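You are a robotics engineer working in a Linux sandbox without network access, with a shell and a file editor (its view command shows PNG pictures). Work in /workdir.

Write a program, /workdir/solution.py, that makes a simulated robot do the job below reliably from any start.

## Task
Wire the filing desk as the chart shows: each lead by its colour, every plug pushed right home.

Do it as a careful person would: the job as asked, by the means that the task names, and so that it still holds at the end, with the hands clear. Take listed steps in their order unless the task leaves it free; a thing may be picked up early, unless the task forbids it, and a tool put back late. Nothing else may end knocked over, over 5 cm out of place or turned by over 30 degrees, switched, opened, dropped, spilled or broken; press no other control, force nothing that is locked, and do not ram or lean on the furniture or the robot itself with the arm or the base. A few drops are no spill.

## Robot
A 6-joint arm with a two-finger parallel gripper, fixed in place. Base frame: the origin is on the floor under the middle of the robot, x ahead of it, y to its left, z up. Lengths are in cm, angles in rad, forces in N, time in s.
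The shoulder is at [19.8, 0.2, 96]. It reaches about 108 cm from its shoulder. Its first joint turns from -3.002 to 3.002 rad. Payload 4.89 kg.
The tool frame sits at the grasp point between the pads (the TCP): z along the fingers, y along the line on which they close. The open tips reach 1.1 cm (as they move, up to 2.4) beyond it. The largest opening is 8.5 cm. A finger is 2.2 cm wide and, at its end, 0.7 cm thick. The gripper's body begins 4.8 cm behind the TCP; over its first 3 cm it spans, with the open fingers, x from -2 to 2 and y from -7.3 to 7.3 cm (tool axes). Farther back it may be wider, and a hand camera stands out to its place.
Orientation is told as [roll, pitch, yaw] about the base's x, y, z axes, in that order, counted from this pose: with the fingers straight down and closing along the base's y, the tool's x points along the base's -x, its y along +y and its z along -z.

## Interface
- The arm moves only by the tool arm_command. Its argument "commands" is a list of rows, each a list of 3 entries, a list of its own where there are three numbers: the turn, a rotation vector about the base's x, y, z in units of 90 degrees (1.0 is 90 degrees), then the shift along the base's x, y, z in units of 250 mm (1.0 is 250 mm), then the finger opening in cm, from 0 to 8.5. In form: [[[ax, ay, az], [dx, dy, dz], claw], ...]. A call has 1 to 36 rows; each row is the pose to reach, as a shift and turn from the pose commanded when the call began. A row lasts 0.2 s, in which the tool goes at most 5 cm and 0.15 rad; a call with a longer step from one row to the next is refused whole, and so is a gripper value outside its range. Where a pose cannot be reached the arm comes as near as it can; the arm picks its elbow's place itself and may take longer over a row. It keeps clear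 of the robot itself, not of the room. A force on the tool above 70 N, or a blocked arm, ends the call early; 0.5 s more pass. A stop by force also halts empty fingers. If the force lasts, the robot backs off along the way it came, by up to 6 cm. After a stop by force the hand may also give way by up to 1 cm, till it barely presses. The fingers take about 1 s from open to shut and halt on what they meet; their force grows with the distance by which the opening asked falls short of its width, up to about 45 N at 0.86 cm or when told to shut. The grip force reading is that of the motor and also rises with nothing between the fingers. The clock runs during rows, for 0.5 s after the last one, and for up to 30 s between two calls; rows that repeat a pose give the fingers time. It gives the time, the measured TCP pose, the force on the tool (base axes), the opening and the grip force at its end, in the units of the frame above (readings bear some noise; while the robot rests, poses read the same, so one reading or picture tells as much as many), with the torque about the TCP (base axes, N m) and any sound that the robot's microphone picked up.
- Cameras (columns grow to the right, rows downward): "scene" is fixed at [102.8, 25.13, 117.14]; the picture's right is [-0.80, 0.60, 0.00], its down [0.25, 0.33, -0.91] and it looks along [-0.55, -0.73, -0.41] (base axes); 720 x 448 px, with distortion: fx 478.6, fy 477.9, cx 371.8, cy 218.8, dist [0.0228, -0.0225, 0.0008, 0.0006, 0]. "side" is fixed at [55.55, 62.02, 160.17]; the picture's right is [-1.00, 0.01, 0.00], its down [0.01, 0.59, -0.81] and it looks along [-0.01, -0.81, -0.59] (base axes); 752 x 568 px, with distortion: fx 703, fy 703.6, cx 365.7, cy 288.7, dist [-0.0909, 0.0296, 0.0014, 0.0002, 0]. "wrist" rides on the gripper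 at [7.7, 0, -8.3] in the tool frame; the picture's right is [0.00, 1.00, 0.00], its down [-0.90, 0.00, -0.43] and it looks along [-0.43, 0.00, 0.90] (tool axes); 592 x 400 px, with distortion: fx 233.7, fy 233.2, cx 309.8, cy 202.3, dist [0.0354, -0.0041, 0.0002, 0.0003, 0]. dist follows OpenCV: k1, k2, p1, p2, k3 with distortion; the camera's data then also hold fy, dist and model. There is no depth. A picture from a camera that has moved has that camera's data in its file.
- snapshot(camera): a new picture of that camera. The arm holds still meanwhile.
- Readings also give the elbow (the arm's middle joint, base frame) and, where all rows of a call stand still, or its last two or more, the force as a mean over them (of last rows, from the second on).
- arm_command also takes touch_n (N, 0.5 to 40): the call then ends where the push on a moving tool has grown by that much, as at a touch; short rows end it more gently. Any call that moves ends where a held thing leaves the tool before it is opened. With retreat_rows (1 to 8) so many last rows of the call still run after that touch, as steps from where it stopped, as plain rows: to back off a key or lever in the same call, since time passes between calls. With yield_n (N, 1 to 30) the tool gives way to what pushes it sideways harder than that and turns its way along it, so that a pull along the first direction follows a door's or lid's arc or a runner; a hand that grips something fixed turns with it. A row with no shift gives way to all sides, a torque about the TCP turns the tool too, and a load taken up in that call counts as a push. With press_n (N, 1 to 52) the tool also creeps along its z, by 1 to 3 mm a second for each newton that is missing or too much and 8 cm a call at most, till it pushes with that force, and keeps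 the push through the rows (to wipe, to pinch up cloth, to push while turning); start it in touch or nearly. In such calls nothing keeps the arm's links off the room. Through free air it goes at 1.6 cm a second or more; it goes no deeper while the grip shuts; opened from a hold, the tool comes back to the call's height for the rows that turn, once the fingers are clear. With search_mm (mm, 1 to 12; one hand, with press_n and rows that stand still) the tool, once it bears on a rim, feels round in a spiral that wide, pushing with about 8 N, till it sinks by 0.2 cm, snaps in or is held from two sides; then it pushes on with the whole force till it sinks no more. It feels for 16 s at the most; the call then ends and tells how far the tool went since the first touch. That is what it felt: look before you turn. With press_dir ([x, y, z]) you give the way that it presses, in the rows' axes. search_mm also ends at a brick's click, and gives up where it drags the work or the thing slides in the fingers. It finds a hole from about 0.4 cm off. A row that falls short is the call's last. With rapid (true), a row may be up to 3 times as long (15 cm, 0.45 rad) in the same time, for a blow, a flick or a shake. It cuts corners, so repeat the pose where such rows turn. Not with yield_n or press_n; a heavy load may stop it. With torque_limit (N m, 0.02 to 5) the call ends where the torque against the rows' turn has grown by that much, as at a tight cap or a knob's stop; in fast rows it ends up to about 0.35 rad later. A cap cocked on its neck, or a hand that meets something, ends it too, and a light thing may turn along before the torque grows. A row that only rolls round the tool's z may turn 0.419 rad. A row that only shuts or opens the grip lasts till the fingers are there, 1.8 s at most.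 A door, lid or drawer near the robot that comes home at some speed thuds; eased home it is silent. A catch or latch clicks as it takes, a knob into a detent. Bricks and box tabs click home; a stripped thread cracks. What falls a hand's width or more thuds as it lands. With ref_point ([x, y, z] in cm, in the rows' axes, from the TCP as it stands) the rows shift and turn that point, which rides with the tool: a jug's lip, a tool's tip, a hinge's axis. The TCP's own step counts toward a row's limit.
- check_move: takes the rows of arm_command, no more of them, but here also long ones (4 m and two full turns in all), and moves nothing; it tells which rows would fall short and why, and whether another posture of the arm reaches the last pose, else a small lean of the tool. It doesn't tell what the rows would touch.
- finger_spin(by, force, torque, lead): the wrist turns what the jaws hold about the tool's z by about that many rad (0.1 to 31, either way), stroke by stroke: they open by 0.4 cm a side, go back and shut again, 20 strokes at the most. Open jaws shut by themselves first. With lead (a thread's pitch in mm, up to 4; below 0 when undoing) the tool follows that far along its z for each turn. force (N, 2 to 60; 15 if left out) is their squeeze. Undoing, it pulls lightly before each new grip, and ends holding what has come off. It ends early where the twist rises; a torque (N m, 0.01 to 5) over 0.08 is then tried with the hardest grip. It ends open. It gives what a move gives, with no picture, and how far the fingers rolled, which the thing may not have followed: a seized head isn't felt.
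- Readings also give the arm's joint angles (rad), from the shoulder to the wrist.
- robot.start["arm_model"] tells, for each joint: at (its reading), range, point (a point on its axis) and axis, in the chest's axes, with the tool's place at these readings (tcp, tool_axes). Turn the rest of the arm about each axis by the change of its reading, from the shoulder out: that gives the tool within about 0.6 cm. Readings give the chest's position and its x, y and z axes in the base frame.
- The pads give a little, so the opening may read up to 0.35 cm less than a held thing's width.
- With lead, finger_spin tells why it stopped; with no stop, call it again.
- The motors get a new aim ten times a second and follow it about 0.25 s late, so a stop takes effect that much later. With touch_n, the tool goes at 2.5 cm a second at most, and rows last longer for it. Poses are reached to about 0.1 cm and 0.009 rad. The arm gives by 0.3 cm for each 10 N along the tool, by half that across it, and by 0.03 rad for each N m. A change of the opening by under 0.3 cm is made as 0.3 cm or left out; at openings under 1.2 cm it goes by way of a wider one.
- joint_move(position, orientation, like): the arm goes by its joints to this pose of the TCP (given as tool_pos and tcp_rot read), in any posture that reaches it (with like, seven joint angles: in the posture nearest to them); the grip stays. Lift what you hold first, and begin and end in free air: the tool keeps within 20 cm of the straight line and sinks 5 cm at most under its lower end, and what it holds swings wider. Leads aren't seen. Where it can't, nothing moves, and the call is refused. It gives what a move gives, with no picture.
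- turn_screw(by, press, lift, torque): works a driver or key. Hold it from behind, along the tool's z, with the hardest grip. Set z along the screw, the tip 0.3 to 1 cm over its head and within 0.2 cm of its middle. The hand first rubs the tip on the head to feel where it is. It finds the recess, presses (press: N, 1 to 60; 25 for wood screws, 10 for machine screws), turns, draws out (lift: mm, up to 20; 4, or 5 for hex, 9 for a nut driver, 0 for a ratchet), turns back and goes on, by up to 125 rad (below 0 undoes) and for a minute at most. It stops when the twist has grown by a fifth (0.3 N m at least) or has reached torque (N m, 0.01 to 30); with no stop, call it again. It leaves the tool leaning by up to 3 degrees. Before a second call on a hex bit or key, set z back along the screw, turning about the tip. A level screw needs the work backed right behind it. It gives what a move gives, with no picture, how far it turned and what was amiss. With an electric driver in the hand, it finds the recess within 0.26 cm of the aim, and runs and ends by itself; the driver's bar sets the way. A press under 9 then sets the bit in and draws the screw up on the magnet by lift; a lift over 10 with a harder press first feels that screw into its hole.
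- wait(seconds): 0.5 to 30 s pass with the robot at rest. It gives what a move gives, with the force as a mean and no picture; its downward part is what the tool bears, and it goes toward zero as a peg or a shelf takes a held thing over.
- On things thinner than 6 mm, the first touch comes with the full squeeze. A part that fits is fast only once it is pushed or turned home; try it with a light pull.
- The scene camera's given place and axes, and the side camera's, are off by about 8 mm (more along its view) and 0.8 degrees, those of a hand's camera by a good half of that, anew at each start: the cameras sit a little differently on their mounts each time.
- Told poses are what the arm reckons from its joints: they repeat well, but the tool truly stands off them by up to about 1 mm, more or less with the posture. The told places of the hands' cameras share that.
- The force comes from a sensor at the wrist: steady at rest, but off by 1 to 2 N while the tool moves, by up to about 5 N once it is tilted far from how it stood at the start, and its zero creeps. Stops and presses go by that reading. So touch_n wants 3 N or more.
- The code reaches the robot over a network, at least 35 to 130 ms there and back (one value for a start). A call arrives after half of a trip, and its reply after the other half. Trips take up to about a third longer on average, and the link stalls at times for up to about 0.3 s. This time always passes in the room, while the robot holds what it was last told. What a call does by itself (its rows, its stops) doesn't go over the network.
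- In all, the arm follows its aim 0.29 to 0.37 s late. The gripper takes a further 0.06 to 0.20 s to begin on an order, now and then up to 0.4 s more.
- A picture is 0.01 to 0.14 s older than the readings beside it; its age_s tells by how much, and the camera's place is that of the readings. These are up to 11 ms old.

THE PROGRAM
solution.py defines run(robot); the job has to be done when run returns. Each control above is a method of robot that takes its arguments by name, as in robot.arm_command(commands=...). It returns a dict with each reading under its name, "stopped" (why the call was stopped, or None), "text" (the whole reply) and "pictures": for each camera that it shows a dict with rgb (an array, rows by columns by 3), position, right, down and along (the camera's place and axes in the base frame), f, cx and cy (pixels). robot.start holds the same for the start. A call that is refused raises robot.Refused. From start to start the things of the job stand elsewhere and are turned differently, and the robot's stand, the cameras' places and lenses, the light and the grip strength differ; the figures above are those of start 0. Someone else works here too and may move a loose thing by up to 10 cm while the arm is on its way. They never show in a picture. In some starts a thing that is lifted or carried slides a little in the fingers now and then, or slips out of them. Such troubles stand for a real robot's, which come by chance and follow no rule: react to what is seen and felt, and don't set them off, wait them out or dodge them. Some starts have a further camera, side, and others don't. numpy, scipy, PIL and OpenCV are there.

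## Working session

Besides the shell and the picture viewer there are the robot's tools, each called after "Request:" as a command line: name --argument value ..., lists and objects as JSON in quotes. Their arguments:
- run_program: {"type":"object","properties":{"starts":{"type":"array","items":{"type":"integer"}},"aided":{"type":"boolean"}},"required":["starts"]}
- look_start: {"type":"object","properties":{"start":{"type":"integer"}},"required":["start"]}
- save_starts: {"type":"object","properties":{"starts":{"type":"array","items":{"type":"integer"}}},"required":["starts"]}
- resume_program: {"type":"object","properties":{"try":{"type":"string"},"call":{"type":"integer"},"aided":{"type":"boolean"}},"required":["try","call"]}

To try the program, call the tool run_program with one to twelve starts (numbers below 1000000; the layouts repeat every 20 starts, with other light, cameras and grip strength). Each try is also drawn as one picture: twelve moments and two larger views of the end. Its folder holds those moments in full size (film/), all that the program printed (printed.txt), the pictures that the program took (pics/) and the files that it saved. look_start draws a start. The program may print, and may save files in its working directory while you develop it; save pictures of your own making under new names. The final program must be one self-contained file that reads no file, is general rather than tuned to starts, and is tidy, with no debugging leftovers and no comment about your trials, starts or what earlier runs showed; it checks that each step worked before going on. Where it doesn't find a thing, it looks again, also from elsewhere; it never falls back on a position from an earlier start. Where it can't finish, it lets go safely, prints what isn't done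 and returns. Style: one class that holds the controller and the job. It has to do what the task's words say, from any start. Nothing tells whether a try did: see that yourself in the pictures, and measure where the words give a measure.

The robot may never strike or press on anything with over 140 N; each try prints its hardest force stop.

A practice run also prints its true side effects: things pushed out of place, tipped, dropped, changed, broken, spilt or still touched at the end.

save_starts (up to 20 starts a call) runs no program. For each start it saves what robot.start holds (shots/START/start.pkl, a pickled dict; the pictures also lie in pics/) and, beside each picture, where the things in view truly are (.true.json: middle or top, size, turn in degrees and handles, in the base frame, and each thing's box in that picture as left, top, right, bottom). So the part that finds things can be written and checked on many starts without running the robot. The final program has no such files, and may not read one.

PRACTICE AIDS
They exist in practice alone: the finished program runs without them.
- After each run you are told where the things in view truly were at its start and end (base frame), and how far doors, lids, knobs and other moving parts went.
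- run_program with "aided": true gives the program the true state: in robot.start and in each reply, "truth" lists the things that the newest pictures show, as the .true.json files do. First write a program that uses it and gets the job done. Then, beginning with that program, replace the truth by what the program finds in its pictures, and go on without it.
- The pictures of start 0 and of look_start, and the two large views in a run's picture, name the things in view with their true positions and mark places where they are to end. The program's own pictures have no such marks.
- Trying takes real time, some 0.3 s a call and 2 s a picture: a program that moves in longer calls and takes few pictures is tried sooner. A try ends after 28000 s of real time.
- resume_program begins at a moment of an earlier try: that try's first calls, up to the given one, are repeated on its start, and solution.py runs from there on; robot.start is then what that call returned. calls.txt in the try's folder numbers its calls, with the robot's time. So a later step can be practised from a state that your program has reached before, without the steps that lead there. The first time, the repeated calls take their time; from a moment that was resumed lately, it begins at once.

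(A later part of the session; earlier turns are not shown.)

```bash
cd /workdir && cat src/60_hands.py src/70_job.py
```

```text
    # ------------------------------------------------------------ handling a plug

    def tool_at(self, tips, heading, tilt=GRIP_TILT):
        """The tool's pose that has the middle of the fingertips here."""
        axes = self.hand(heading, tilt)
        return tips - FINGER_REACH * axes[:, 2], axes

    @staticmethod
    def facing(heading):
        """Level unit vectors to the right of a heading and along it."""
        return np.array([[np.cos(heading), np.sin(heading), 0], [-np.sin(heading), np.cos(heading), 0]])

    def hand_is_clear(self, grip):
        """Whether the hand stays off the board, the devices and the plugs that are home."""
        half = grip.opening / 2
        outline = ((1.1, half + 0.7, 2.4), (0.9, half + 1.35, 1.7), (1.4, half + 1.4, -1.6), (1.3, half + 2.7, -2.6),
                   (1.95, half + 1.5, -3.2), (1.1, half / 2 + 4.0, -4.9), (1.95, half / 2 + 2.2, -5.5), (1.1, 6.7, -7.2))
        spread = list(product((-1, 0, 1), np.linspace(-1, 1, 9), (1,)))
        local = np.r_[(np.array(outline)[:, None] * spread).reshape(-1, 3), self.box_corners((6, -2.5, -7), (10, 2.5, -7))]
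        place, axes = self.tool_at(grip.tips, grip.heading)
        x, y, z = (place + local @ axes.T).T
        blocks = [BOARD] + [(left - 0.8, right + 0.8, 0.0, top) for left, right, _, top, _ in DEVICES.values()]
        for socket in self.seated:
            middle, half = SOCKETS[socket][0], PLUGS[SOCKETS[socket][1]][0] / 2
            blocks += [(middle - half, middle + half, -2.6, 4.5), (middle - 0.3, middle + 0.3, -4.0, 4.2)]
        return not any(((x > left - 0.15) & (x < right + 0.15) & (y > front - 0.15) & (z < top + 0.2)).any()
                       for left, right, front, top in blocks)

    def grips(self, colour, pose, cable):
        """The ways to take hold of a plug or of its cable, each with the cost of its roundabout."""
        width, height = self.plug_size(colour)[:2]
        for back, left, right in product((0.6, 0.9, 1.2, 1.5, 0.1, -0.5, -1.1), (0.6, 0.3), (0.6, 0.3)):
            tips = self.plug_points(np.r_[pose[:5], 0], ((right - left) / 2, -back, 0))
            raised = max(tips[2] - height / 2, 0.0)
            tips[2] = raised + 0.38 + min(raised, 0.1)
            cost = 0.05 * abs(back - 0.6) + 0.08 * (1.2 - left - right) + 0.2 * (back < 0.5)
            yield Grip(cost, "plug in" if back > 0.5 else "move", tips, pose[3], width + left + right)
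        for i in range(1, len(cable) - 1):
            ahead = cable[max(i - 2, 0)] - cable[min(i + 2, len(cable) - 1)]
            heading = (np.arctan2(-ahead[0], ahead[1]) + np.pi / 2) % np.pi - np.pi / 2
            tips = np.r_[cable[i, :2], max(cable[i, 2] - 1.0, 0.16)]
            yield Grip(0.35 + 0.01 * i + 0.1 * cable[i, 2], "pull", tips, heading, 1.6)

    def disturbance(self, grip, clutter):
        """How much of other things a grip comes down on or takes between the fingers (cm3)."""
        across, along = self.facing(grip.heading) @ (clutter - grip.tips).T
        above = clutter[:, 2] - grip.tips[2]
        beside = abs(across) - grip.opening / 2
        met = (above > (0.0 if grip.purpose == "pull" else 0.3)) & (abs(along + GRIP_TILT * above) < 1.25)
        brushed = beside < np.interp(above, (0.6, 0.8, 3.8, 4.8), (0.75, 1.4, 1.4, 2.7))
        return (met * np.where(beside < 0.6, 1.0, 0.2 * brushed)).sum() * 0.2 ** 3

    def choose_grip(self, colour, pose, cable, clutter):
        """The grip that costs least, or None if the hand cannot get at the plug."""
        grips = [grip._replace(cost=grip.cost + 1.5 * self.disturbance(grip, clutter)
                               + 0.2 * self.misses_near(colour, grip.tips, 0.8))
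                 for grip in self.grips(colour, pose, cable) if self.hand_is_clear(grip)]
        self.note("grips", {p: round(min([g.cost for g in grips if g.purpose == p] + [9]), 2) for p in ("plug in", "move", "pull")}, len(cable))  # DEV
        return min(grips, key=lambda grip: grip.cost, default=None)

    def is_propped(self, colour, pose, clutter):
        """Whether a plug lies on another lead."""
        width, height = self.plug_size(colour)[:2]
        across, along = self.facing(pose[3]) @ (clutter - pose[:3]).T
        beneath = (abs(across) < width / 2 + 0.7) & (abs(along) < 2.2) & (clutter[:, 2] < pose[2])
        return pose[2] > height / 2 + 0.2 and beneath.sum() > 10

    def holds(self, colour):
        return abs(self.reply["grip_width"] - self.plug_size(colour)[0]) < 0.16

    def reach_down(self, tips, heading, opening, tilt=GRIP_TILT):
        """Lowers the open fingers to a place; tells whether they got there."""
        place, axes = self.tool_at(tips, heading, tilt)
        self.follow([((*place[:2], HOVER_Z), axes), ((*place[:2], max(place[2] + 2.0, 8.0)), None)], opening=opening)
        self.move(place, axes, step=0.5, touch_n=5)
        return np.linalg.norm(self.pose()[0] - place) < 0.45

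    def let_go(self, opening):
        """Opens the fingers where they are and lifts them away."""
        self.set_opening(opening)
        self.rise()

    def pick(self, colour, pose, grip, level_it):
        """Takes a plug, levelling it on the desk in a light grip, and lifts it; tells whether it is held."""
        width, height = self.plug_size(colour)[:2]
        if not self.reach_down(grip.tips, grip.heading, grip.opening):
            self.note("WARN descent stopped", self.pose()[0].round(2), self.force().round(1))  # DEV
            return False
        self.set_opening(width - 0.15)
        middle = pose[:3].copy()
        before = self.pose()[0][2], self.reply["grip_width"], self.reply["grasp_force"]  # DEV
        if level_it and self.reply["grasp_force"] > 5:
            self.bear(-UP, 13.0, 0.05 - FINGER_REACH)
            pressed = self.pose()[0][2], self.force()[2]  # DEV
            self.relax()
            middle[2] = height / 2
            self.note("pressed", np.round(before, 2), np.round(pressed, 2), self.pose()[0][2].round(2), self.force()[2].round(1))  # DEV
        self.set_opening(0.0)
        self.note("gripped", colour, self.reply["grip_width"], grip.purpose, round(grip.cost, 2), grip.tips.round(2), grip.opening)  # DEV
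        if not self.holds(colour):
            return False
        place, axes = self.pose()
        self.held = axes.T @ (middle - place) * [1, 0, 1]
        behind = place - 1.5 * self.facing(grip.heading)[1]
        lifting = [(place + 0.6 * UP, None), (behind + 2 * UP, None), (behind + max(CARRY_Z - middle[2], 3) * UP, None)]
        return self.follow(lifting, step=0.5, touch_n=SNAG_N + 3) and self.holds(colour)

    def pull_out(self, pose, cable, grip):
        """Draws a plug out from under other things by its cable; tells whether the cable was caught."""
        if not self.reach_down(grip.tips, grip.heading, grip.opening):
            return False
        self.set_opening(0.0)
        self.note("pinched", self.reply["grip_width"], round(grip.cost, 2), grip.tips.round(2), round(grip.heading, 2))  # DEV
        if not 0.1 < self.reply["grip_width"] < 0.8:
            return False
        away = self.facing(grip.heading)[1]
        away = away * np.sign(away @ (cable[-1] - pose[:3]))
        onward = (away - 1.5 * INWARD) / np.linalg.norm(away - 1.5 * INWARD)
        place = self.pose()[0] + 0.7 * UP
        first = place + 2.5 * away * [1, away[1] < 0, 0]
        last = first + np.clip(pose[1] + 14, 3.0, 7.5) * onward
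        turned = self.hand(0.4 * grip.heading, GRIP_TILT)
        self.follow([(place, None), (first, None), (last, turned), (last - 0.5 * UP, None)], step=0.5, touch_n=SNAG_N)
        return True

    def carrying(self, middle):
        """The tool's pose that holds the plug level, facing the sockets, with its middle here."""
        axes = self.hand(0.0, GRIP_TILT)
        return np.asarray(middle, float) - axes @ self.held, axes

    def held_middle(self):
        place, axes = self.pose()
        return place + axes @ self.held

    def carry(self, colour, x, y):
        """Brings the held plug over a place, facing the sockets; tells whether it got there."""
        now = self.held_middle()
        turning = np.array([now[0], min(now[1], -5.0), CARRY_Z])
        lane = np.clip(now[1], -14.0, -8.0) if abs(now[0] - x) > 3 else min(turning[1], y)
        waypoints = [(self.pose()[0] + turning - now, None), self.carrying((now[0], min(lane, turning[1]), CARRY_Z)),
                     self.carrying((x, lane, CARRY_Z)), self.carrying((x, y, CARRY_Z))]
        return self.follow(waypoints, step=1.0, touch_n=SNAG_N) and self.holds(colour)

    def insert(self, colour, socket):
        """Pushes the held plug into a socket; tells how it went: "home", "part way" or "missed"."""
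        _, _, length, tip = self.plug_size(colour)
        touching = -length / 2 - tip
        if not self.carry(colour, SOCKETS[socket][0], touching - 1.0):
            return "missed"
        for dx, dz in ((0, 0), (0, -0.17), (0, 0.17), (0.17, 0), (-0.17, 0)):
            x, z = SOCKETS[socket][0] + dx, SOCKET_Z + dz
            if not (self.move(*self.carrying((x, touching - 0.7, z)), step=0.5, touch_n=SNAG_N) and self.holds(colour)):
                break
            earlier = len(self.sounds)
            self.move(*self.carrying((x, touching - 0.1, z)), step=0.3)
            deepest = self.carrying((x, HOME_Y + 0.4, z))[0][1]
            self.bear(INWARD, 4.0, deepest)
            met = self.held_middle()[1]
            first = (self.held_middle() - (x, touching, z)).round(2), self.force().round(1)  # DEV
            self.bear(INWARD, 17.0, deepest)
            second = (self.held_middle() - (x, touching, z)).round(2), self.force().round(1)  # DEV
            home = False
            if self.held_middle()[1] > min(met + 0.16, touching + 0.6):
                for force in (25.0, 33.0, 41.0, 48.0):
                    snapped = "snap" in self.sounds[earlier:]
                    home = self.bear(INWARD, force, deepest) and snapped
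                    if snapped:
                        break
            self.note("push", colour, socket, dx, dz, *first, *second, (self.held_middle()[1] - HOME_Y).round(2), self.force().round(1), home)  # DEV
            if home or self.held_middle()[1] > touching + 0.65:
                self.relax()
                return "home" if home else "part way"
            self.move(*self.carrying((x, touching - 0.7, z)), step=0.5)
        return "missed"

    def shove_home(self, colour, socket):
        """Pushes a plug that sticks in its socket from behind; tells whether it is home."""
        width, _, length, _ = self.plug_size(colour)
        rear = HOME_Y - length / 2 - 1.1
        home = False
        if self.reach_down(np.array([SOCKETS[socket][0], rear - 1.2, SOCKET_Z - 0.6]), 0.0, width + 0.6, 0.0):
            self.set_opening(0.85)
            for force in (15.0, 32.0, 42.0, 52.0):
                firm = self.bear(INWARD, force, rear + 0.4)
                home = firm and force > 30 and self.pose()[0][1] > rear - 0.1
                if home or not firm:
                    break
            self.note("shove", colour, socket, round(self.pose()[0][1] - rear, 2), self.force().round(1), self.reply["grip_width"], home)  # DEV
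            self.move(self.pose()[0] - 0.3 * INWARD)
        self.let_go(width + 0.6)
        return home

    def lay_down(self, colour, near):
        """Lays the held plug on a bare piece of the desk; returns its rough pose, or None if it cannot."""
        if not (self.carry(colour, near, -8.0) and self.move(*self.carrying((near, -6.0, 9.0)), hold=1, touch_n=SNAG_N)):
            return None
        self.tag = ("bare", colour)  # DEV
        plan = self.plan(self.snapshot(), (near - 14, -21), (near + 14, 0), 0.1)
        taken = np.max([found for name, found in plan["maps"].items() if name != colour] + [1 - plan["seen"]], axis=0)
        own = cv2.morphologyEx(plan["maps"][colour], cv2.MORPH_OPEN, np.ones((9, 9), np.uint8))
        room = ndimage.distance_transform_edt(np.maximum(taken, own) < 0.6) * plan["step"]
        spots = np.array([(x, y, 0.0) for x in np.arange(near - 8, near + 8.1, 0.5) for y in np.arange(-16, -5.4, 0.5)])
        body = np.array([(0, 1.5, 0), (0, 0, 0), (0, -1.0, 0), (0, -2.5, 0)])
        clear = np.minimum(self.read(plan, room, spots[:, None] + body) + [0.8, 0, 0, 0.8], 2.6).min(1)
        merit = clear - 0.04 * abs(spots[:, 0] - near) - 0.02 * abs(spots[:, 1] + 8)
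        x, y, _ = spots[np.argmax(merit - [0.3 * self.misses_near(colour, spot, 2.5) for spot in spots])]
        height = self.plug_size(colour)[1] / 2
        self.note("lay down", colour, x, y, clear.max().round(1))  # DEV
        if not self.follow([self.carrying((x, y, CARRY_Z)), self.carrying((x, y, height + 1.5))], step=1.0, touch_n=SNAG_N):
            return None
        self.move(*self.carrying((x, y, height)), step=0.3, touch_n=4)
        self.let_go(self.plug_size(colour)[0] + 1.2)
        return np.array([x, y, height, 0, 0, 0])

    def release(self, opening):
        """Lowers whatever is in the fingers to the desk where it is, and lets go of it."""
        place = self.pose()[0]
        if self.reply["grip_width"] > 0.1 and self.reply["grasp_force"] > 5 and place[2] > 4.5:
            place[1] = min(place[1], -6.0)
            self.follow([(place, None), ((*place[:2], 3.3), None)], step=0.5, touch_n=5)
        self.let_go(max(self.opening, opening))

    # -------------------------------------------------------------------- the job

    def hindrance(self, colour, other):
        """How much wiring one lead gets in the way of a loose plug of another."""
        left, right = (SOCKETS[socket][0] for socket in CHART[colour])
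        share = np.linspace(0, 1, 40)
        course = np.c_[left + (right - left) * (share - 0.1 * np.sin(2 * np.pi * share)), -1 - 11 * np.sin(np.pi * share) ** 0.8]
        lying = [self.plug_points(pose, (0, along, 0))[:2] for pose in self.loose[colour] for along in (2, -14)]

        def within(outline):
            hull = cv2.convexHull(np.array(outline, np.float32))
            return np.clip(1 + cv2.pointPolygonTest(hull, (float(other[0]), float(other[1])), True) / 2, 0, 1)

        beneath = np.interp(np.linalg.norm(course - other[:2], axis=1).min(), (2, 4.5), (1, 0))
        dragged = 0.7 * within(lying + list(course)) + 1.5 * within(lying) if lying else 0
        return beneath * np.interp(other[1], (-14, -4), (1.5, 3.5)) + 0.7 * within(course) + dragged

    def next_lead(self, colours):
        """The lead to begin with, so that the wired leads cover as few loose plugs as can be."""
        cost = {(a, b): sum(self.hindrance(a, pose) for pose in self.loose[b]) for a, b in permutations(colours, 2)}
        order = min(permutations(colours), key=lambda order: sum(
            cost[a, b] for i, a in enumerate(order) for b in order[i + 1:]))
        self.note("order", order, [round(sum(cost[a, b] for b in order[i + 1:]), 1) for i, a in enumerate(order)])  # DEV
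        return order[0]

    def next_plug(self, colour):
        """The loose plug of a lead to take first and its socket: the one that goes ahead of the other."""
        sockets, poses = self.open_sockets(colour), self.loose[colour]
        if len(sockets) == 1 or len(poses) == 1:
            return poses[0], min(sockets, key=lambda socket: abs(SOCKETS[socket][0] - poses[0][0]))
        poses = sorted(poses, key=lambda pose: self.plug_points(pose, (0, -3, 0))[0])
        rightward = sum(SOCKETS[socket][0] - pose[0] for socket, pose in zip(sockets, poses)) > 0
        return poses[int(rightward)], sockets[int(rightward)]

    def work_on(self, colour, rough, socket):
        """One go at a plug; returns where it was laid down to be taken afresh, or None."""
        self.tag = ("close", colour, rough, set(self.seated))  # DEV
        plans = self.examine(rough)
        pose = self.recognise(colour, rough, plans)
        grip = None
        if pose is not None:
            cable = self.trace_cable(colour, pose, plans)
            clutter = self.clutter(colour, pose, cable, plans)
            grip = self.choose_grip(colour, pose, cable, clutter)
        if grip is None:
            self.misses[colour].append(rough)
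            return None
        if grip.purpose == "pull":
            if not self.pull_out(pose, cable, grip):
                self.misses[colour].append(grip.tips)
            self.let_go(grip.opening)
            return None
        direct = grip.purpose == "plug in" and not self.is_propped(colour, pose, clutter)
        laid = None
        if self.pick(colour, pose, grip, direct):
            outcome = self.insert(colour, socket) if direct else None
            if outcome in ("home", "part way"):
                self.let_go(self.plug_size(colour)[0] + 1.0)
                if outcome == "home" or self.shove_home(colour, socket):
                    self.seated.add(socket)
                return None
            laid = self.lay_down(colour, SOCKETS[socket][0]) if self.holds(colour) else None
        self.misses[colour].append(grip.tips)
        if laid is None:
            self.note("WARN released", self.pose()[0].round(1), self.reply["grip_width"], self.reply["stopped"])  # DEV
            self.release(self.plug_size(colour)[0] + 1.0)
        return laid

    def wire_lead(self, colour):
        """Works on a lead till both of its plugs are home or a few goes are used up."""
        for _ in range(5):
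            if not self.loose[colour]:
                return
            pose, socket = self.next_plug(colour)
            others = [other[0] for other in self.loose[colour] if other is not pose]
            near = pose[0]
            for _ in range(3):
                near, pose = pose[0], self.work_on(colour, pose, socket)
                if pose is None:
                    break
            self.note("PLUG", colour, socket, socket in self.seated)  # DEV
            if not self.open_sockets(colour):
                return
            if socket in self.seated and others:
                near = np.clip(others[0], SOCKETS[socket][0] - 20, SOCKETS[socket][0] + 20)
            self.survey([colour], near)

    def review(self):
        """Looks at every socket, and pushes on each plug that does not clearly show as home."""
        self.sounds = ""
        colours = {socket: colour for colour, sockets in CHART.items() for socket in sockets}
        stations = np.arange(3.0, 72.0, 13.5)
        doubtful = []
        for x in stations if self.pose()[0][0] < 38 else stations[::-1]:
            self.tag = ("review", set(self.seated))  # DEV
            plan = self.plan(self.look_down(x, -6.0), (x - 14, -14), (x + 14, 2), 0.08)
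            for socket, (place, _) in SOCKETS.items():
                if stations[abs(stations - place).argmin()] != x:
                    continue
                home = np.array([place, HOME_Y, SOCKET_Z, 0, 0, 0])
                likeness, pose = self.fit_plug([plan], colours[socket], home, level=True)
                there = likeness > 0.35 and abs(pose[0] - place) < 0.4 and abs(pose[3]) < 0.25
                self.note("review", socket, round(likeness, 2), (pose - home)[[0, 1, 3]].round(2))  # DEV
                if not (there and abs(pose[1] - HOME_Y) < 0.13) if socket in self.seated else there:
                    doubtful.append(socket)
        for socket in doubtful:
            self.seated.discard(socket)
            if self.shove_home(colours[socket], socket):
                self.seated.add(socket)

    def wire_desk(self):
        rounds = Counter()
        while colours := [colour for colour in CHART if self.open_sockets(colour) and rounds[colour] < 4]:
            fewest = min(rounds[colour] for colour in colours)
            self.survey(colours)
            colour = self.next_lead([colour for colour in colours if rounds[colour] == fewest])
            rounds[colour] += 1
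            self.wire_lead(colour)
            if "pop" in self.sounds or self.open_sockets(colour) or len(colours) == 1:
                self.review()

    def run(self, robot):
        self.connect(robot)
        self.seated, self.unseen = set(), Counter()
        self.loose, self.misses = defaultdict(list), defaultdict(list)
        try:
            self.locate_row()
            try:
                self.wire_desk()
            finally:
                self.release(2.7)
                self.move((38.0, -12.0, 25.0), self.hand())
        except (GiveUp, robot.Refused) as reason:
            print("stopped:", reason)
        for colour in CHART:
            for socket in self.open_sockets(colour):
                print(f"not done: the {colour} lead is not home in {socket}")


def run(robot):
    DeskWirer().run(robot)
```

```bash
cd /workdir && cat dev/build.py dev/lg.py dev/res.py; ls runs | tail -20; python3 dev/build.py && python3 -c "import solution"
```

```text
import glob,sys,re
def source(dev=True, extra=None):
    s=''.join(open(f).read() for f in sorted(glob.glob('/workdir/src/*.py')))
    if dev:
        s+=open('/workdir/dev/devtools.py').read()
        if extra: s+=open(extra).read()
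    else:
        s=''.join(l for l in s.splitlines(True) if not l.rstrip().endswith('# DEV'))
    return s
def module(extra=None):
    import types; m=types.ModuleType('sol'); src=source(True,extra); open('/tmp/sol_dev.py','w').write(src); exec(compile(src,'/tmp/sol_dev.py','exec'),m.__dict__); return m
if __name__=='__main__':
    a=sys.argv[1:]
    open('/workdir/solution.py','w').write(source(False) if a==['final'] else source(True,a[0] if a else None))
import sys,re
# compact story of a run: only plugs that did not go in at the first go are expanded
for d in sys.argv[1:]:
    print('==',d); buf=[]; good=[]
    def flush():
        global good,buf
        if good: print('  ok:',' '.join(good)); good=[]
        if buf: print('\n'.join(buf))
        buf=[]
    for l in open(f'/workdir/runs/{d}/log.txt'):
        l=re.sub(r'np.float64\(([^)]*)\)',r'\1',l.rstrip()); l=re.sub(r' +',' ',l).replace('[ ','[').replace('array','').replace("'",""); end=l.split()[0]
        if ' mv ' in l:
            if 'passed its limit' in l or ' pop' in l or 'thud' in l or 'left the' in l or 'blocked' in l: buf.append(re.sub(r'err.*F','F',l)[:130]+'!')
            continue
        if 'survey' in l or 'rough' in l or 'calibration' in l or 'order' in l or 'pressed' in l or 'grips' in l: continue
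        if 'review' in l:
            m=re.search(r'(\S+) \[(.*)\]',l); v=list(map(float,m.group(2).split()))
            if float(m.group(1))>0.4 and abs(v[1])<0.22 and abs(v[0])<.3: continue
            if float(m.group(1))<0.2 and 'ALL' not in d: l=l+' (none)'
        if ' close ' in l: l=l[:l.index(']')+1]
        if ' push ' in l: l=re.sub(r'push (\w+) [a-zA-Z ]+',r'push ',l)
        buf.append(l[:140])
        if 'PLUG' in l:
            if 'True' in l and sum('close' in b for b in buf)==1 and sum('push' in b for b in buf)==1 and len(buf)==4: good.append(l.split()[3]); buf=[]
            else: flush()
    flush(); print('end',end)
# res.py run call extra.py : build a solution that resumes with the calibration of that run
import sys,re,pickle; sys.path.insert(0,'/workdir/dev')
import build
run,call=sys.argv[1],int(sys.argv[2])
recs=[]
with open(f'/workdir/runs/{run}/shots.pkl','rb') as f:
    while True:
        try: recs.append(pickle.load(f))
        except EOFError: break
r=recs[-1]; seated=set()
for l in open(f'/workdir/runs/{run}/log.txt'):
    m=re.match(r'\s*[\d.]+ c(\d+) PLUG \w+ (.*) True',l)
    if m and int(m.group(1))<=call: seated.add(m.group(2))
s=build.source(True,sys.argv[3] if len(sys.argv)>3 else None)
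s+=f'''
def _resume(self):
    self.set_row({r['row'].tolist()}); self.mount=np.array({r['mount'].tolist()}); self.seated={seated or 'set()'}; self._calls={call}
    self.opening=0.0 if self.reply['grasp_force']>15 else round(self.reply['grip_width'],1)
DeskWirer.locate_row=_resume
'''
open('/workdir/solution.py','w').write(s)
010_start6
010_start7
010_start8
010_start9
011_start15
011_start16
011_start17
011_start18
011_start19
012_start16
013_start0
014_start0
014_start1
014_start2
014_start4
015_start4
016_start0
016_start1
016_start2
016_start4
```

Request:
run_program --starts '[103,105,106,107,108,109,110,111]'

```text
start 103: the program ran to its end; ended at 768 s after 519 calls; force stops 0; side effects: none; picture: runs/017_start103/film.png
truly, at the start (base frame, cm): green lead middle [13.3, 67.2, 72.8]; green plug middle [18.9, 75.2, 73.0], turned -54.0 degrees; green plug middle [22.7, 70.0, 73.0], turned -54.0 degrees; purple lead middle [-1.0, 78.5, 72.8]; purple plug middle [6.1, 84.3, 73.0], turned -67.0 degrees; purple plug middle [8.1, 79.7, 73.0], turned -67.0 degrees; white lead middle [19.3, 57.6, 72.8]; white plug middle [24.3, 65.5, 73.0], turned -49.0 degrees; white plug middle [27.9, 61.4, 73.0], turned -49.0 degrees; yellow lead middle [38.0, 22.5, 72.2]; yellow plug middle [41.4, 36.3, 73.1], turned -53.0 degrees; yellow plug middle [52.3, 21.9, 73.1], turned -53.0 degrees; red lead middle [37.5, 43.0, 72.8]; red plug middle [42.0, 51.1, 73.1], turned -45.0 degrees; red plug middle [45.6, 47.4, 73.1], turned -45.0 degrees; black lead middle [24.0, 49.0, 72.8]
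truly, at the end (base frame, cm): green lead middle [17.9, 68.3, 74.9]; green plug middle [15.7, 80.8, 76.3], turned -45.0 degrees; green plug middle [30.4, 66.1, 76.3], turned -46.0 degrees; purple lead middle [18.5, 65.9, 74.6]; purple plug middle [21.7, 74.8, 76.3], turned -45.0 degrees; purple plug middle [27.0, 69.5, 76.3], turned -45.0 degrees; white lead middle [34.2, 51.2, 74.7]; white plug middle [33.8, 62.7, 76.3], turned -45.0 degrees; white plug middle [45.6, 50.9, 76.3], turned -45.0 degrees; yellow lead middle [46.7, 38.9, 74.9]; yellow plug middle [40.8, 56.0, 76.3], turned -45.0 degrees; yellow plug middle [64.2, 32.5, 76.3], turned -45.0 degrees; red lead middle [48.9, 36.4, 74.4]; red plug middle [49.3, 47.3, 76.3], turned -45.0 degrees; red plug middle [59.7, 36.8, 76.3], turned -45.0 degrees; black lead middle [40.1, 45.5, 74.6]

start 105: the program ran to its end; ended at 889 s after 586 calls; force stops 0; side effects: none; picture: runs/017_start105/film.png
truly, at the start (base frame, cm): green lead middle [29.5, 64.9, 72.8]; green plug middle [31.5, 74.4, 73.0], turned -31.0 degrees; green plug middle [37.1, 71.1, 73.0], turned -31.0 degrees; purple lead middle [21.4, 80.4, 72.8]; purple plug middle [24.2, 89.2, 73.0], turned -34.0 degrees; purple plug middle [28.3, 86.4, 73.0], turned -34.0 degrees; white lead middle [34.2, 58.6, 72.8]; white plug middle [38.4, 67.0, 73.0], turned -43.0 degrees; white plug middle [42.4, 63.2, 73.0], turned -43.0 degrees; yellow lead middle [66.7, 29.2, 72.7]; yellow plug middle [67.1, 43.4, 73.1], turned -41.0 degrees; yellow plug middle [80.7, 31.6, 73.1], turned -41.0 degrees; red lead middle [46.5, 39.4, 72.7]; red plug middle [51.1, 47.5, 73.1], turned -45.0 degrees; red plug middle [54.6, 43.9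, 73.1], turned -45.0 degrees; black lead middle [47.1, 52.3, 72.8]
truly, at the end (base frame, cm): green lead middle [35.6, 71.8, 74.8]; green plug middle [33.3, 84.4, 76.3], turned -45.0 degrees; green plug middle [48.1, 69.6, 76.3], turned -45.0 degrees; purple lead middle [36.1, 69.5, 74.7]; purple plug middle [39.3, 78.4, 76.3], turned -45.0 degrees; purple plug middle [44.7, 73.0, 76.3], turned -45.0 degrees; white lead middle [51.9, 54.7, 74.7]; white plug middle [51.5, 66.2, 76.3], turned -45.0 degrees; white plug middle [63.3, 54.5, 76.3], turned -45.0 degrees; yellow lead middle [64.8, 42.5, 74.0]; yellow plug middle [58.5, 59.6, 76.3], turned -45.0 degrees; yellow plug middle [81.9, 36.1, 76.3], turned -45.0 degrees; red lead middle [66.8, 39.8, 74.4]; red plug middle [66.9, 50.8, 76.3], turned -45.0 degrees; red plug middle [77.4, 40.4, 76.3], turned -45.0 degrees; black lead middle [57.8, 49.0, 74.5]

start 106: the program ran to its end; ended at 849 s after 589 calls; force stops 0; side effects: none; picture: runs/017_start106/film.png
truly, at the start (base frame, cm): green lead middle [28.9, 65.9, 72.8]; green plug middle [31.5, 75.3, 73.0], turned -35.0 degrees; green plug middle [36.8, 71.6, 73.0], turned -35.0 degrees; purple lead middle [19.6, 79.9, 72.8]; purple plug middle [27.7, 84.4, 73.0], turned -77.0 degrees; purple plug middle [28.8, 79.5, 73.0], turned -77.0 degrees; white lead middle [35.2, 59.5, 72.8]; white plug middle [40.6, 67.2, 73.0], turned -52.0 degrees; white plug middle [43.9, 62.8, 73.0], turned -52.0 degrees; yellow lead middle [65.4, 28.3, 72.8]; yellow plug middle [63.1, 42.3, 73.1], turned -29.0 degrees; yellow plug middle [78.7, 33.4, 73.2], turned -32.0 degrees; red lead middle [57.0, 43.9, 72.8]; red plug middle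 [58.4, 53.1, 73.1], turned -25.0 degrees; red plug middle [63.1, 50.9, 73.1], turned -25.0 degrees; black lead middle [46.8, 51.7, 72.8]
truly, at the end (base frame, cm): green lead middle [35.8, 72.0, 74.3]; green plug middle [33.3, 84.4, 76.3], turned -45.0 degrees; green plug middle [48.1, 69.6, 76.3], turned -46.0 degrees; purple lead middle [36.0, 69.5, 74.7]; purple plug middle [39.3, 78.4, 76.3], turned -45.0 degrees; purple plug middle [44.7, 73.0, 76.3], turned -45.0 degrees; white lead middle [51.8, 54.7, 74.7]; white plug middle [51.5, 66.2, 76.3], turned -45.0 degrees; white plug middle [63.2, 54.5, 76.3], turned -45.0 degrees; yellow lead middle [65.8, 42.3, 75.4]; yellow plug middle [58.4, 59.6, 76.3], turned -44.0 degrees; yellow plug middle [81.9, 36.1, 76.3], turned -46.0 degrees; red lead middle [66.6, 39.9, 74.3]; red plug middle [66.9, 50.8, 76.3], turned -45.0 degrees; red plug middle [77.4, 40.4, 76.3], turned -45.0 degrees; black lead middle [57.7, 49.1, 74.7]

start 107: the program ran to its end; ended at 827 s after 534 calls; force stops 0; side effects: none; picture: runs/017_start107/film.png
truly, at the start (base frame, cm): green lead middle [22.6, 62.4, 72.9]; green plug middle [31.7, 66.5, 73.1], turned -83.0 degrees; green plug middle [31.8, 60.1, 73.0], turned -82.0 degrees; purple lead middle [21.0, 67.6, 72.8]; purple plug middle [22.2, 76.8, 73.0], turned -21.0 degrees; purple plug middle [26.6, 74.8, 73.0], turned -24.0 degrees; white lead middle [37.0, 55.3, 72.8]; white plug middle [43.1, 62.4, 73.0], turned -58.0 degrees; white plug middle [46.0, 57.7, 73.0], turned -58.0 degrees; yellow lead middle [57.3, 22.7, 72.7]; yellow plug middle [62.4, 36.0, 73.1], turned -60.0 degrees; yellow plug middle [71.4, 20.4, 73.1], turned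 -60.0 degrees; red lead middle [49.4, 35.3, 72.9]; red plug middle [55.2, 42.6, 73.1], turned -55.0 degrees; red plug middle [58.2, 38.3, 73.1], turned -54.0 degrees; black lead middle [48.5, 43.2, 72.8]
truly, at the end (base frame, cm): green lead middle [35.7, 64.8, 74.7]; green plug middle [33.3, 77.3, 76.3], turned -45.0 degrees; green plug middle [48.1, 62.6, 76.3], turned -46.0 degrees; purple lead middle [36.2, 62.4, 74.5]; purple plug middle [39.3, 71.3, 76.3], turned -45.0 degrees; purple plug middle [44.7, 65.9, 76.3], turned -45.0 degrees; white lead middle [51.8, 47.7, 74.7]; white plug middle [51.5, 59.2, 76.3], turned -45.0 degrees; white plug middle [63.2, 47.4, 76.3], turned -45.0 degrees; yellow lead middle [64.4, 35.4, 74.9]; yellow plug middle [58.4, 52.5, 76.3], turned -45.0 degrees; yellow plug middle [81.9, 29.0, 76.3], turned -45.0 degrees; red lead middle [66.7, 32.8, 74.4]; red plug middle [66.9, 43.7, 76.3], turned -45.0 degrees; red plug middle [77.4, 33.3, 76.3], turned -45.0 degrees; black lead middle [57.8, 42.0, 74.5]

start 108: the program ran to its end; ended at 955 s after 606 calls; force stops 0; side effects: none; picture: runs/017_start108/film.png
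truly, at the start (base frame, cm): green lead middle [17.2, 54.9, 72.7]; green plug middle [22.4, 63.2, 73.0], turned -51.0 degrees; green plug middle [26.4, 58.1, 73.0], turned -51.0 degrees; purple lead middle [14.8, 66.5, 72.8]; purple plug middle [18.7, 74.8, 73.0], turned -41.0 degrees; purple plug middle [22.5, 71.5, 73.0], turned -41.0 degrees; white lead middle [36.7, 48.6, 72.8]; white plug middle [39.9, 57.5, 73.0], turned -38.0 degrees; white plug middle [44.3, 54.1, 73.0], turned -38.0 degrees; yellow lead middle [55.5, 16.4, 72.6]; yellow plug middle [50.0, 29.5, 73.1], turned -17.0 degrees; yellow plug middle [67.3, 24.3, 73.1], turned -17.0 degrees; red lead middle [43.0, 36.3, 72.9]; red plug middle [49.7, 42.8, 73.1], turned -60.0 degrees; red plug middle [52.0, 38.2, 73.1], turned -62.0 degrees; black lead middle [38.0, 39.9, 73.0]
truly, at the end (base frame, cm): green lead middle [28.4, 65.0, 75.3]; green plug middle [26.3, 77.3, 76.3], turned -44.0 degrees; green plug middle [41.0, 62.6, 76.3], turned -45.0 degrees; purple lead middle [29.1, 62.4, 74.5]; purple plug middle [32.3, 71.3, 76.3], turned -45.0 degrees; purple plug middle [37.6, 65.9, 76.3], turned -45.0 degrees; white lead middle [44.8, 47.7, 74.6]; white plug middle [44.4, 59.1, 76.3], turned -45.0 degrees; white plug middle [56.2, 47.4, 76.3], turned -45.0 degrees; yellow lead middle [57.3, 35.2, 75.0]; yellow plug middle [51.4, 52.5, 76.3], turned -45.0 degrees; yellow plug middle [74.8, 29.0, 76.3], turned -45.0 degrees; red lead middle [58.8, 33.9, 74.7]; red plug middle [59.8, 43.7, 76.3], turned -44.0 degrees; red plug middle [70.3, 33.3, 76.3], turned -47.0 degrees; black lead middle [50.5, 42.0, 74.8]

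start 109: the program ran to its end; ended at 837 s after 545 calls; force stops 0; side effects: none; picture: runs/017_start109/film.png
truly, at the start (base frame, cm): green lead middle [17.6, 64.8, 72.8]; green plug middle [24.6, 71.5, 73.0], turned -66.0 degrees; green plug middle [27.3, 65.6, 73.0], turned -66.0 degrees; purple lead middle [14.2, 74.0, 72.8]; purple plug middle [16.1, 83.0, 73.0], turned -28.0 degrees; purple plug middle [20.5, 80.6, 73.0], turned -28.0 degrees; white lead middle [28.2, 61.2, 72.8]; white plug middle [34.0, 68.7, 73.0], turned -57.0 degrees; white plug middle [37.0, 64.0, 73.0], turned -57.0 degrees; yellow lead middle [54.0, 36.8, 72.8]; yellow plug middle [56.4, 50.4, 73.1], turned -47.0 degrees; yellow plug middle [68.8, 37.4, 73.1], turned -46.0 degrees; red lead middle [46.9, 37.3, 72.8]; red plug middle [46.5, 46.5, 73.1], turned -14.0 degrees; red plug middle [51.5, 45.4, 73.1], turned -14.0 degrees; black lead middle [41.5, 50.5, 72.8]
truly, at the end (base frame, cm): green lead middle [28.5, 72.1, 74.6]; green plug middle [26.2, 84.4, 76.3], turned -45.0 degrees; green plug middle [41.0, 69.6, 76.3], turned -45.0 degrees; purple lead middle [29.1, 69.5, 74.5]; purple plug middle [32.2, 78.4, 76.3], turned -45.0 degrees; purple plug middle [37.6, 73.0, 76.3], turned -45.0 degrees; white lead middle [44.9, 54.7, 74.8]; white plug middle [44.4, 66.2, 76.3], turned -45.0 degrees; white plug middle [56.2, 54.5, 76.3], turned -45.0 degrees; yellow lead middle [57.6, 42.7, 74.3]; yellow plug middle [51.4, 59.6, 76.3], turned -44.0 degrees; yellow plug middle [74.8, 36.1, 76.3], turned -45.0 degrees; red lead middle [59.7, 39.8, 74.4]; red plug middle [59.9, 50.8, 76.3], turned -45.0 degrees; red plug middle [70.3, 40.4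, 76.3], turned -45.0 degrees; black lead middle [50.6, 49.1, 74.6]

start 110: the program ran to its end; ended at 1307 s after 912 calls; force stops 0; side effects: none; picture: runs/017_start110/film.png
truly, at the start (base frame, cm): green lead middle [16.0, 64.0, 72.7]; green plug middle [21.3, 72.7, 73.0], turned -44.0 degrees; green plug middle [24.7, 67.1, 73.0], turned -47.0 degrees; purple lead middle [16.8, 77.9, 72.8]; purple plug middle [20.4, 86.3, 73.0], turned -39.0 degrees; purple plug middle [24.3, 83.1, 73.0], turned -39.0 degrees; white lead middle [26.9, 60.8, 72.8]; white plug middle [33.8, 67.1, 73.0], turned -61.0 degrees; white plug middle [36.1, 62.3, 73.0], turned -65.0 degrees; yellow lead middle [56.6, 31.6, 72.7]; yellow plug middle [59.8, 45.4, 73.1], turned -52.0 degrees; yellow plug middle [70.9, 31.2, 73.1], turned -52.0 degrees; red lead middle [44.0, 46.3, 72.8]; red plug middle [50.6, 52.6, 73.1], turned -59.0 degrees; red plug middle [53.1, 48.3, 73.1], turned -61.0 degrees; black lead middle [35.4, 52.0, 72.8]
truly, at the end (base frame, cm): green lead middle [28.6, 71.7, 75.1]; green plug middle [26.2, 84.4, 76.3], turned -45.0 degrees; green plug middle [41.0, 69.6, 76.3], turned -45.0 degrees; purple lead middle [29.0, 69.5, 74.5]; purple plug middle [32.2, 78.4, 76.3], turned -45.0 degrees; purple plug middle [37.6, 73.0, 76.3], turned -45.0 degrees; white lead middle [45.0, 54.6, 74.6]; white plug middle [44.4, 66.2, 76.3], turned -44.0 degrees; white plug middle [56.2, 54.5, 76.3], turned -45.0 degrees; yellow lead middle [58.1, 42.2, 74.2]; yellow plug middle [51.4, 59.6, 76.3], turned -45.0 degrees; yellow plug middle [74.8, 36.1, 76.3], turned -45.0 degrees; red lead middle [58.8, 41.1, 74.3]; red plug middle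 [59.8, 50.8, 76.3], turned -45.0 degrees; red plug middle [70.3, 40.4, 76.2], turned -45.0 degrees; black lead middle [50.7, 49.1, 74.5]

start 111: the program ran to its end; ended at 886 s after 590 calls; force stops 0; side effects: none; picture: runs/017_start111/film.png
truly, at the start (base frame, cm): green lead middle [28.6, 67.1, 73.2]; green plug middle [36.9, 72.1, 73.0], turned -80.0 degrees; green plug middle [38.0, 65.7, 73.0], turned -80.0 degrees; purple lead middle [23.7, 58.1, 72.8]; purple plug middle [27.2, 66.6, 73.0], turned -38.0 degrees; purple plug middle [31.1, 63.5, 73.0], turned -38.0 degrees; white lead middle [37.5, 55.7, 72.8]; white plug middle [42.8, 63.4, 73.0], turned -52.0 degrees; white plug middle [46.2, 59.0, 73.0], turned -52.0 degrees; yellow lead middle [64.8, 21.1, 72.7]; yellow plug middle [64.7, 35.3, 73.1], turned -39.0 degrees; yellow plug middle [78.8, 24.1, 73.1], turned -39.0 degrees; red lead middle [56.6, 34.1, 72.8]; red plug middle [57.4, 43.4, 73.1], turned -21.0 degrees; red plug middle [62.3, 41.5, 73.1], turned -21.0 degrees; black lead middle [47.1, 43.6, 72.8]
truly, at the end (base frame, cm): green lead middle [35.6, 64.7, 74.9]; green plug middle [33.3, 77.3, 76.3], turned -45.0 degrees; green plug middle [48.1, 62.5, 76.3], turned -46.0 degrees; purple lead middle [36.1, 62.3, 75.0]; purple plug middle [39.3, 71.3, 76.3], turned -45.0 degrees; purple plug middle [44.7, 65.9, 76.3], turned -45.0 degrees; white lead middle [51.9, 47.7, 74.6]; white plug middle [51.5, 59.1, 76.3], turned -45.0 degrees; white plug middle [63.2, 47.4, 76.3], turned -45.0 degrees; yellow lead middle [64.4, 35.3, 74.9]; yellow plug middle [58.5, 52.5, 76.3], turned -44.0 degrees; yellow plug middle [81.9, 29.0, 76.3], turned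 -45.0 degrees; red lead middle [66.6, 32.8, 74.4]; red plug middle [66.9, 43.7, 76.3], turned -45.0 degrees; red plug middle [77.4, 33.3, 76.3], turned -45.0 degrees; black lead middle [57.7, 42.0, 74.5]
```

```bash
cd /workdir && python3 dev/lg.py 017_start103 017_start105 017_start106 017_start107 017_start108 017_start109 017_start111; for d in runs/017*; do cat $d/printed.txt | head -5; done
```

```text
== 017_start103
  ok: red red black black white white green green purple purple yellow yellow orange orange
 758.9 c511 review slip printer DATA 0.37 [-0.01 -0.1 0.07]
end 767.9
== 017_start105
  ok: yellow yellow red red
 277.9 c197 close black 0.55 [35.79 -3.61 0.52 0.11 0. -0. ]
 284.7 c200 pinched 0.23 0.45 [36.65 -9.75 0.16] 0.18
 296.6 c203 PLUG black power unit A False
  ok: black black white white green green purple purple orange orange
 858.7 c562 review slip printer DATA 0.26 [0.24 0.51 0.01]
 879.5 c581 shove white slip printer DATA 0.01 [-1.4 -32.8 7. ] 0.82 True
end 888.6
== 017_start106
  ok: red red black black white white green green purple
 523.5 c368 close purple 0.7 [0.82 -8.59 0.54 0.98 0. -0.02]
 531.9 c372 gripped purple 1.68 move 0.49 [-0.17 -8.1 0.38] 2.5999999999999996
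 543.2 c376 lay down purple 8.5 -6.5 2.6
 559.6 c388 close purple 0.66 [8.5 -6.15 0.59 0.26 -0.04 -0. ]
 571.6 c396 gripped purple 1.68 plug in 0.0 [8.66 -6.72 0.51] 2.9
 588.4 c407 push 0 0 [-0. 0.07 -0.02] [0.4 -3.5 -0.9] [-0.04 0.79 0.01] [1.7 -18.7 2.6] -0.01 [1.8 -26. 3.2] True
 594.0 c410 PLUG purple backup drive DATA True
 613.3 c426 close yellow 0.53 [50.93 -10.21 0.64 0.24 -0. 0.01]
 620.2 c429 pinched 0.29 0.44 [52.28 -15.23 0.16] 0.24
 630.4 c432 PLUG yellow filing computer NET False
  ok: yellow yellow orange orange
end 848.5
== 017_start107
  ok: red red black black white white green green purple purple
 587.1 c375 close yellow 0.48 [49.71 -10.22 0.69 -0.26 -0. -0.02]
 593.9 c378 pinched 0.28 0.43 [48.77 -13.8 0.16] -0.26
 604.1 c381 PLUG yellow filing computer NET False
  ok: yellow yellow orange orange
end 826.7
== 017_start108
  ok: purple purple red
 208.6 c145 close red 0.66 [43.32 -8.79 0.64 0.75 0.02 0.01]
 217.8 c149 gripped red 1.21 move 0.31 [42.58 -7.99 0.51] 2.4
 228.1 c153 lay down red 46.5 -10.0 2.6
 246.1 c163 close red 0.69 [46.51 -9.78 0.63 0.44 0.02 -0.01]
 258.3 c171 gripped red 1.21 plug in 0.13 [46.76 -10.32 0.41] 2.4
 278.5 c183 push 0 0 [-0. 0.18 -0.01] [-1.4 -4. -0.6] [0.01 0.86 -0.01] [-1.4 -16.4 1.7] 0.05 [-1.5 -28.1 4.3] True
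 284.7 c186 PLUG red slip printer POWER True
  ok: white white green
 461.3 c304 close green 0.47 [13.71 -14.73 0.56 -0.11 0.02 -0.01]
 468.2 c307 pinched 0.68 0.41 [13.4 -17.41 0.16] -0.25
 478.6 c310 PLUG green filing computer SIGN False
  ok: green
 545.1 c353 close black 0.5 [47.9 -2.06 0.57 0.4 -0. -0.01]
 555.4 c357 PLUG black power unit A False
 564.0 c367 close black 0.45 [47.8 -1.83 0.51 0.34 -0. -0.03]
 571.1 c370 pinched 0.27 1.21 [49.65 -6.14 0.16] 0.44
 580.2 c373 WARN rise stopped [-0.8 4.5 -2.6]
 583.0 c375 WARN rise stopped [-0.8 6.2 -3.7]
 585.8 c377 WARN rise stopped [0.4 7.5 -4.2]
 589.0 c379 WARN rise stopped [3.7 10.3 -5.8]
 593.1 c381 PLUG black power unit A False
 599.9 c389 close black 0.61 [35.05 -11.06 0.6 0.55 0. 0.01]
 607.8 c393 gripped black 1.21 move 0.27 [34.79 -10.63 0.38] 2.4
 619.5 c397 lay down black 30.5 -5.5 2.6
 636.6 c407 close black 0.63 [30.68 -5.47 0.61 0.2 -0.01 -0. ]
 648.4 c414 gripped black 1.21 plug in 0.0 [30.8 -6.05 0.4 ] 2.4
 667.9 c427 push 0 0 [-0.01 -0.01 0.04] [0.2 -3.3 -0.7] [-0.02 0.43 0.04] [1.2 -17.9 4.4] -0.0 [1.4 -35.2 6.6] True
 674.4 c430 PLUG black filing computer POWER True
  ok: black yellow yellow orange orange
end 954.9
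== 017_start109
  ok: red red black black yellow
 314.2 c216 close yellow 0.69 [64.44 -2.44 0.66 0. 0. 0.02]
 320.9 c219 pinched 0.3 0.41 [64.46 -6.14 0.16] -0.05
 332.9 c222 PLUG yellow line modem NET False
  ok: yellow white white green green purple purple orange orange
end 837.0
== 017_start111
  ok: red red black black white white green green
 470.9 c316 close purple 0.23 [8.92 -12.67 0.78 -0.44 0.09 0.16]
 470.9 c316 PLUG purple backup drive DATA False
 495.1 c338 close purple 0.26 [9.76 -12.76 0.7 0.24 0.07 -0.12]
 502.2 c341 pinched 0.55 0.41 [10.27 -15.89 0.16] 0.02
 512.3 c344 PLUG purple filing computer BACKUP False
  ok: purple purple
 643.1 c429 close yellow 0.63 [51.91 -9. 0.67 0.11 -0. 0.01]
 650.0 c432 pinched 0.29 0.46 [52.57 -15.17 0.16] 0.11
 660.6 c435 PLUG yellow filing computer NET False
  ok: yellow yellow orange orange
end 885.8
```

```bash
cd /workdir && python3 dev/lg.py 017_start110
```

```text
== 017_start110
  ok: red red
 142.5 c113 close yellow 0.66 [51.3 -5.1 0.65 0.07 -0. -0. ]
 149.7 c117 gripped yellow 1.48 move 0.37 [51.22 -4. 0.38] 2.7
 163.6 c121 lay down yellow 36.3 -10.5 2.6
 180.5 c131 close yellow 0.66 [34.73 -9.4 0.91 0.23 0.01 -0.24]
 187.7 c135 gripped yellow 1.52 plug in 0.14 [35.07 -10.86 0.72] 2.7
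 196.1 c139 lay down yellow 36.3 -8.0 2.6
 212.5 c149 close yellow 0.64 [35.76 -7.36 0.76 -0.02 -0.01 -0.14]
 219.1 c152 pinched 0.56 0.42 [35.81 -10.05 0.16] 0.38
 230.4 c155 PLUG yellow filing computer NET False
  ok: yellow yellow
 345.9 c244 close black 0.62 [32.95 -8.32 0.55 0.09 0. 0. ]
 357.4 c251 gripped black 1.2 plug in 0.06 [33.08 -9.81 0.38] 2.4
 385.2 c265 push 0 0 [0.01 -0.06 0.01] [-0.4 -4.3 0.4] [-0.03 0.27 0.04] [-0.2 -16.6 3. ] 0.33 [-0.8 -29.3 3.2] False
 402.7 c278 shove black power unit A -0.01 [-1.5 -37.7 8.2] 0.81 True
 408.7 c281 PLUG black power unit A True
  ok: black
 468.4 c322 close white 0.61 [22.59 -9.84 0.85 -0.34 0.07 0.3 ]
 479.1 c329 gripped white 1.68 plug in 0.0 [22.39 -10.41 0.74] 2.9
 494.6 c331 mv 34 [42.3 -3.95 8.11] F [0.9 -0.2 0.1] w 0.0 7.5 stopped in row 34: the held thing left the tool; the commanded pose!
 494.6 c331 WARN released [42.3 -4.9 8.1] 0.0 stopped in row 34: the held thing left the tool; the commanded pose is now the measured one
 498.9 c333 PLUG white slip printer DATA False
 509.2 c345 close white 0.61 [24.98 -12. 0.89 1.06 0.12 -0.27]
 517.6 c349 gripped white 1.68 plug in 0.0 [25.5 -12.3 0.75] 2.9
 528.0 c353 lay down white 25.7 -8.0 2.6
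 545.3 c363 close white 0.6 [25.78 -7.82 0.81 0.44 0.04 -0.27]
 557.7 c371 gripped white 1.68 plug in 0.0 [26.03 -8.36 0.71] 2.9
 576.4 c383 push 0 0 [-0.02 0.08 0.04] [-0.1 -4.2 0.7] [-0.05 0.39 0.05] [0.6 -16.8 4.5] 0.08 [1.6 -32.1 8.8] True
 582.1 c386 PLUG white filing computer PRINT True
 588.9 c394 close white 0.07 [43.57 -5.94 0.42 -0.76 -0. -0.04]
 588.9 c394 PLUG white slip printer DATA False
 596.0 c402 close white 0.1 [43.75 -5.8 0.47 -0.77 0.01 -0.04]
 596.0 c402 PLUG white slip printer DATA False
 602.9 c410 close white 0.05 [43.61 -6.02 0.44 -0.78 0. -0.05]
 602.9 c410 PLUG white slip printer DATA False
 607.4 c415 review line modem POWER 0.12 [0.14 2.02 -0.03] (none)
 609.3 c417 review power unit B 0.2 [0.15 2.07 -0.04]
 611.0 c419 review slip printer DATA 0.12 [0.13 2.01 -0.03] (none)
 614.3 c423 review filing computer BACKUP 0.12 [0.13 1.98 -0.03] (none)
 614.3 c423 review filing computer SIGN 0.12 [0.14 2.01 -0.03] (none)
 616.9 c426 review signing unit DATA 0.11 [-0.12 2.08 0.09] (none)
 616.9 c426 review backup drive DATA 0.12 [0.14 2. -0.03] (none)
 635.9 c442 close purple 0.67 [-0.5 -3.56 0.59 0.1 -0.01 0.03]
 648.1 c450 gripped purple 1.68 plug in 0.0 [-0.44 -4.16 0.47] 2.9
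 672.8 c462 push 0 0 [-0.02 -0.06 0.03] [-0.4 -3.3 -0.2] [-0.04 0.33 0.06] [0.6 -18.4 2. ] 0.03 [3.7 -32.1 5.6] True
 678.8 c465 PLUG purple filing computer BACKUP True
  ok: purple
 744.9 c516 close green 0.47 [11.16 -14.56 0.57 -0.04 -0. 0.02]
 751.3 c519 pinched 0.29 0.41 [11.03 -17.76 0.16] -0.04
 761.2 c522 PLUG green filing computer SIGN False
  ok: green green
 871.2 c594 close orange 0.68 [78.3 -4.68 0.63 0.14 0. -0.08]
 881.3 c601 gripped orange 1.2 plug in 0.18 [78.38 -5.27 0.43] 2.4
 909.0 c615 push 0 0 [-0.02 -0.01 0.02] [-1. -3.8 0.3] [-0.02 0.33 0.05] [0. -16.7 2.7] 0.3 [-1.9 -39.1 6.8] False
 926.0 c628 shove orange power unit B -0.01 [-0.8 -32.2 5.9] 0.81 True
 932.0 c631 PLUG orange power unit B True
  ok: orange
 989.5 c676 close white 0.1 [43.64 -5.98 0.43 -0.77 -0.01 -0.05]
 989.5 c676 PLUG white slip printer DATA False
1014.9 c694 close white 0.01 [43.57 -5.99 0.43 -0.77 0.01 -0.04]
1014.9 c694 PLUG white slip printer DATA False
1039.3 c712 close white 0.05 [43.62 -5.92 0.43 -0.78 -0. -0.05]
1039.3 c712 PLUG white slip printer DATA False
1069.7 c733 PLUG white slip printer DATA False
1088.7 c751 close white 0.43 [38.94 -10.2 1.08 2.3 -0.11 0.09]
1099.0 c755 gripped white 0.29 plug in 0.28 [39.39 -9.8 1.08] 2.9
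1099.0 c755 WARN released [39.6 -9.6 3.4] 0.29 None
1105.0 c757 PLUG white slip printer DATA False
1128.5 c778 review slip printer DATA 0.12 [0.13 2. -0.03] (none)
1148.0 c795 shove red power unit C -0.03 [-1.3 -33.7 8.8] 0.81 True
1172.9 c816 close white 0.34 [25.05 -4.91 1.49 -2.76 0.01 0.38]
1183.9 c820 gripped white 0.2 move 0.29 [25.46 -5.93 1.43] 2.9
1183.9 c820 WARN released [25.5 -5.6 3.8] 0.2 None
1190.6 c822 PLUG white slip printer DATA False
1216.9 c843 close white 0.31 [43.77 -5.69 0.4 -0.84 -0. 0.01]
1231.0 c853 gripped white 1.68 plug in 0.18 [42.65 -6.68 0.38] 2.9
1250.4 c867 push 0 0 [0.01 0.56 0.06] [-0.1 -3.7 1.7] [-0. 0.91 0.06] [-0.2 -16.9 4.7] 0.44 [-0.3 -16.3 4.7] False
1268.0 c880 shove white slip printer DATA -0.01 [1.2 -32.9 5.5] 0.81 True
1274.1 c883 PLUG white slip printer DATA True
1280.0 c890 review slip printer DATA 0.33 [-0.01 -0.02 0.03]
1298.3 c907 shove white slip printer DATA -0.01 [1.3 -32.5 7.6] 0.92 True
end 1307.4
```

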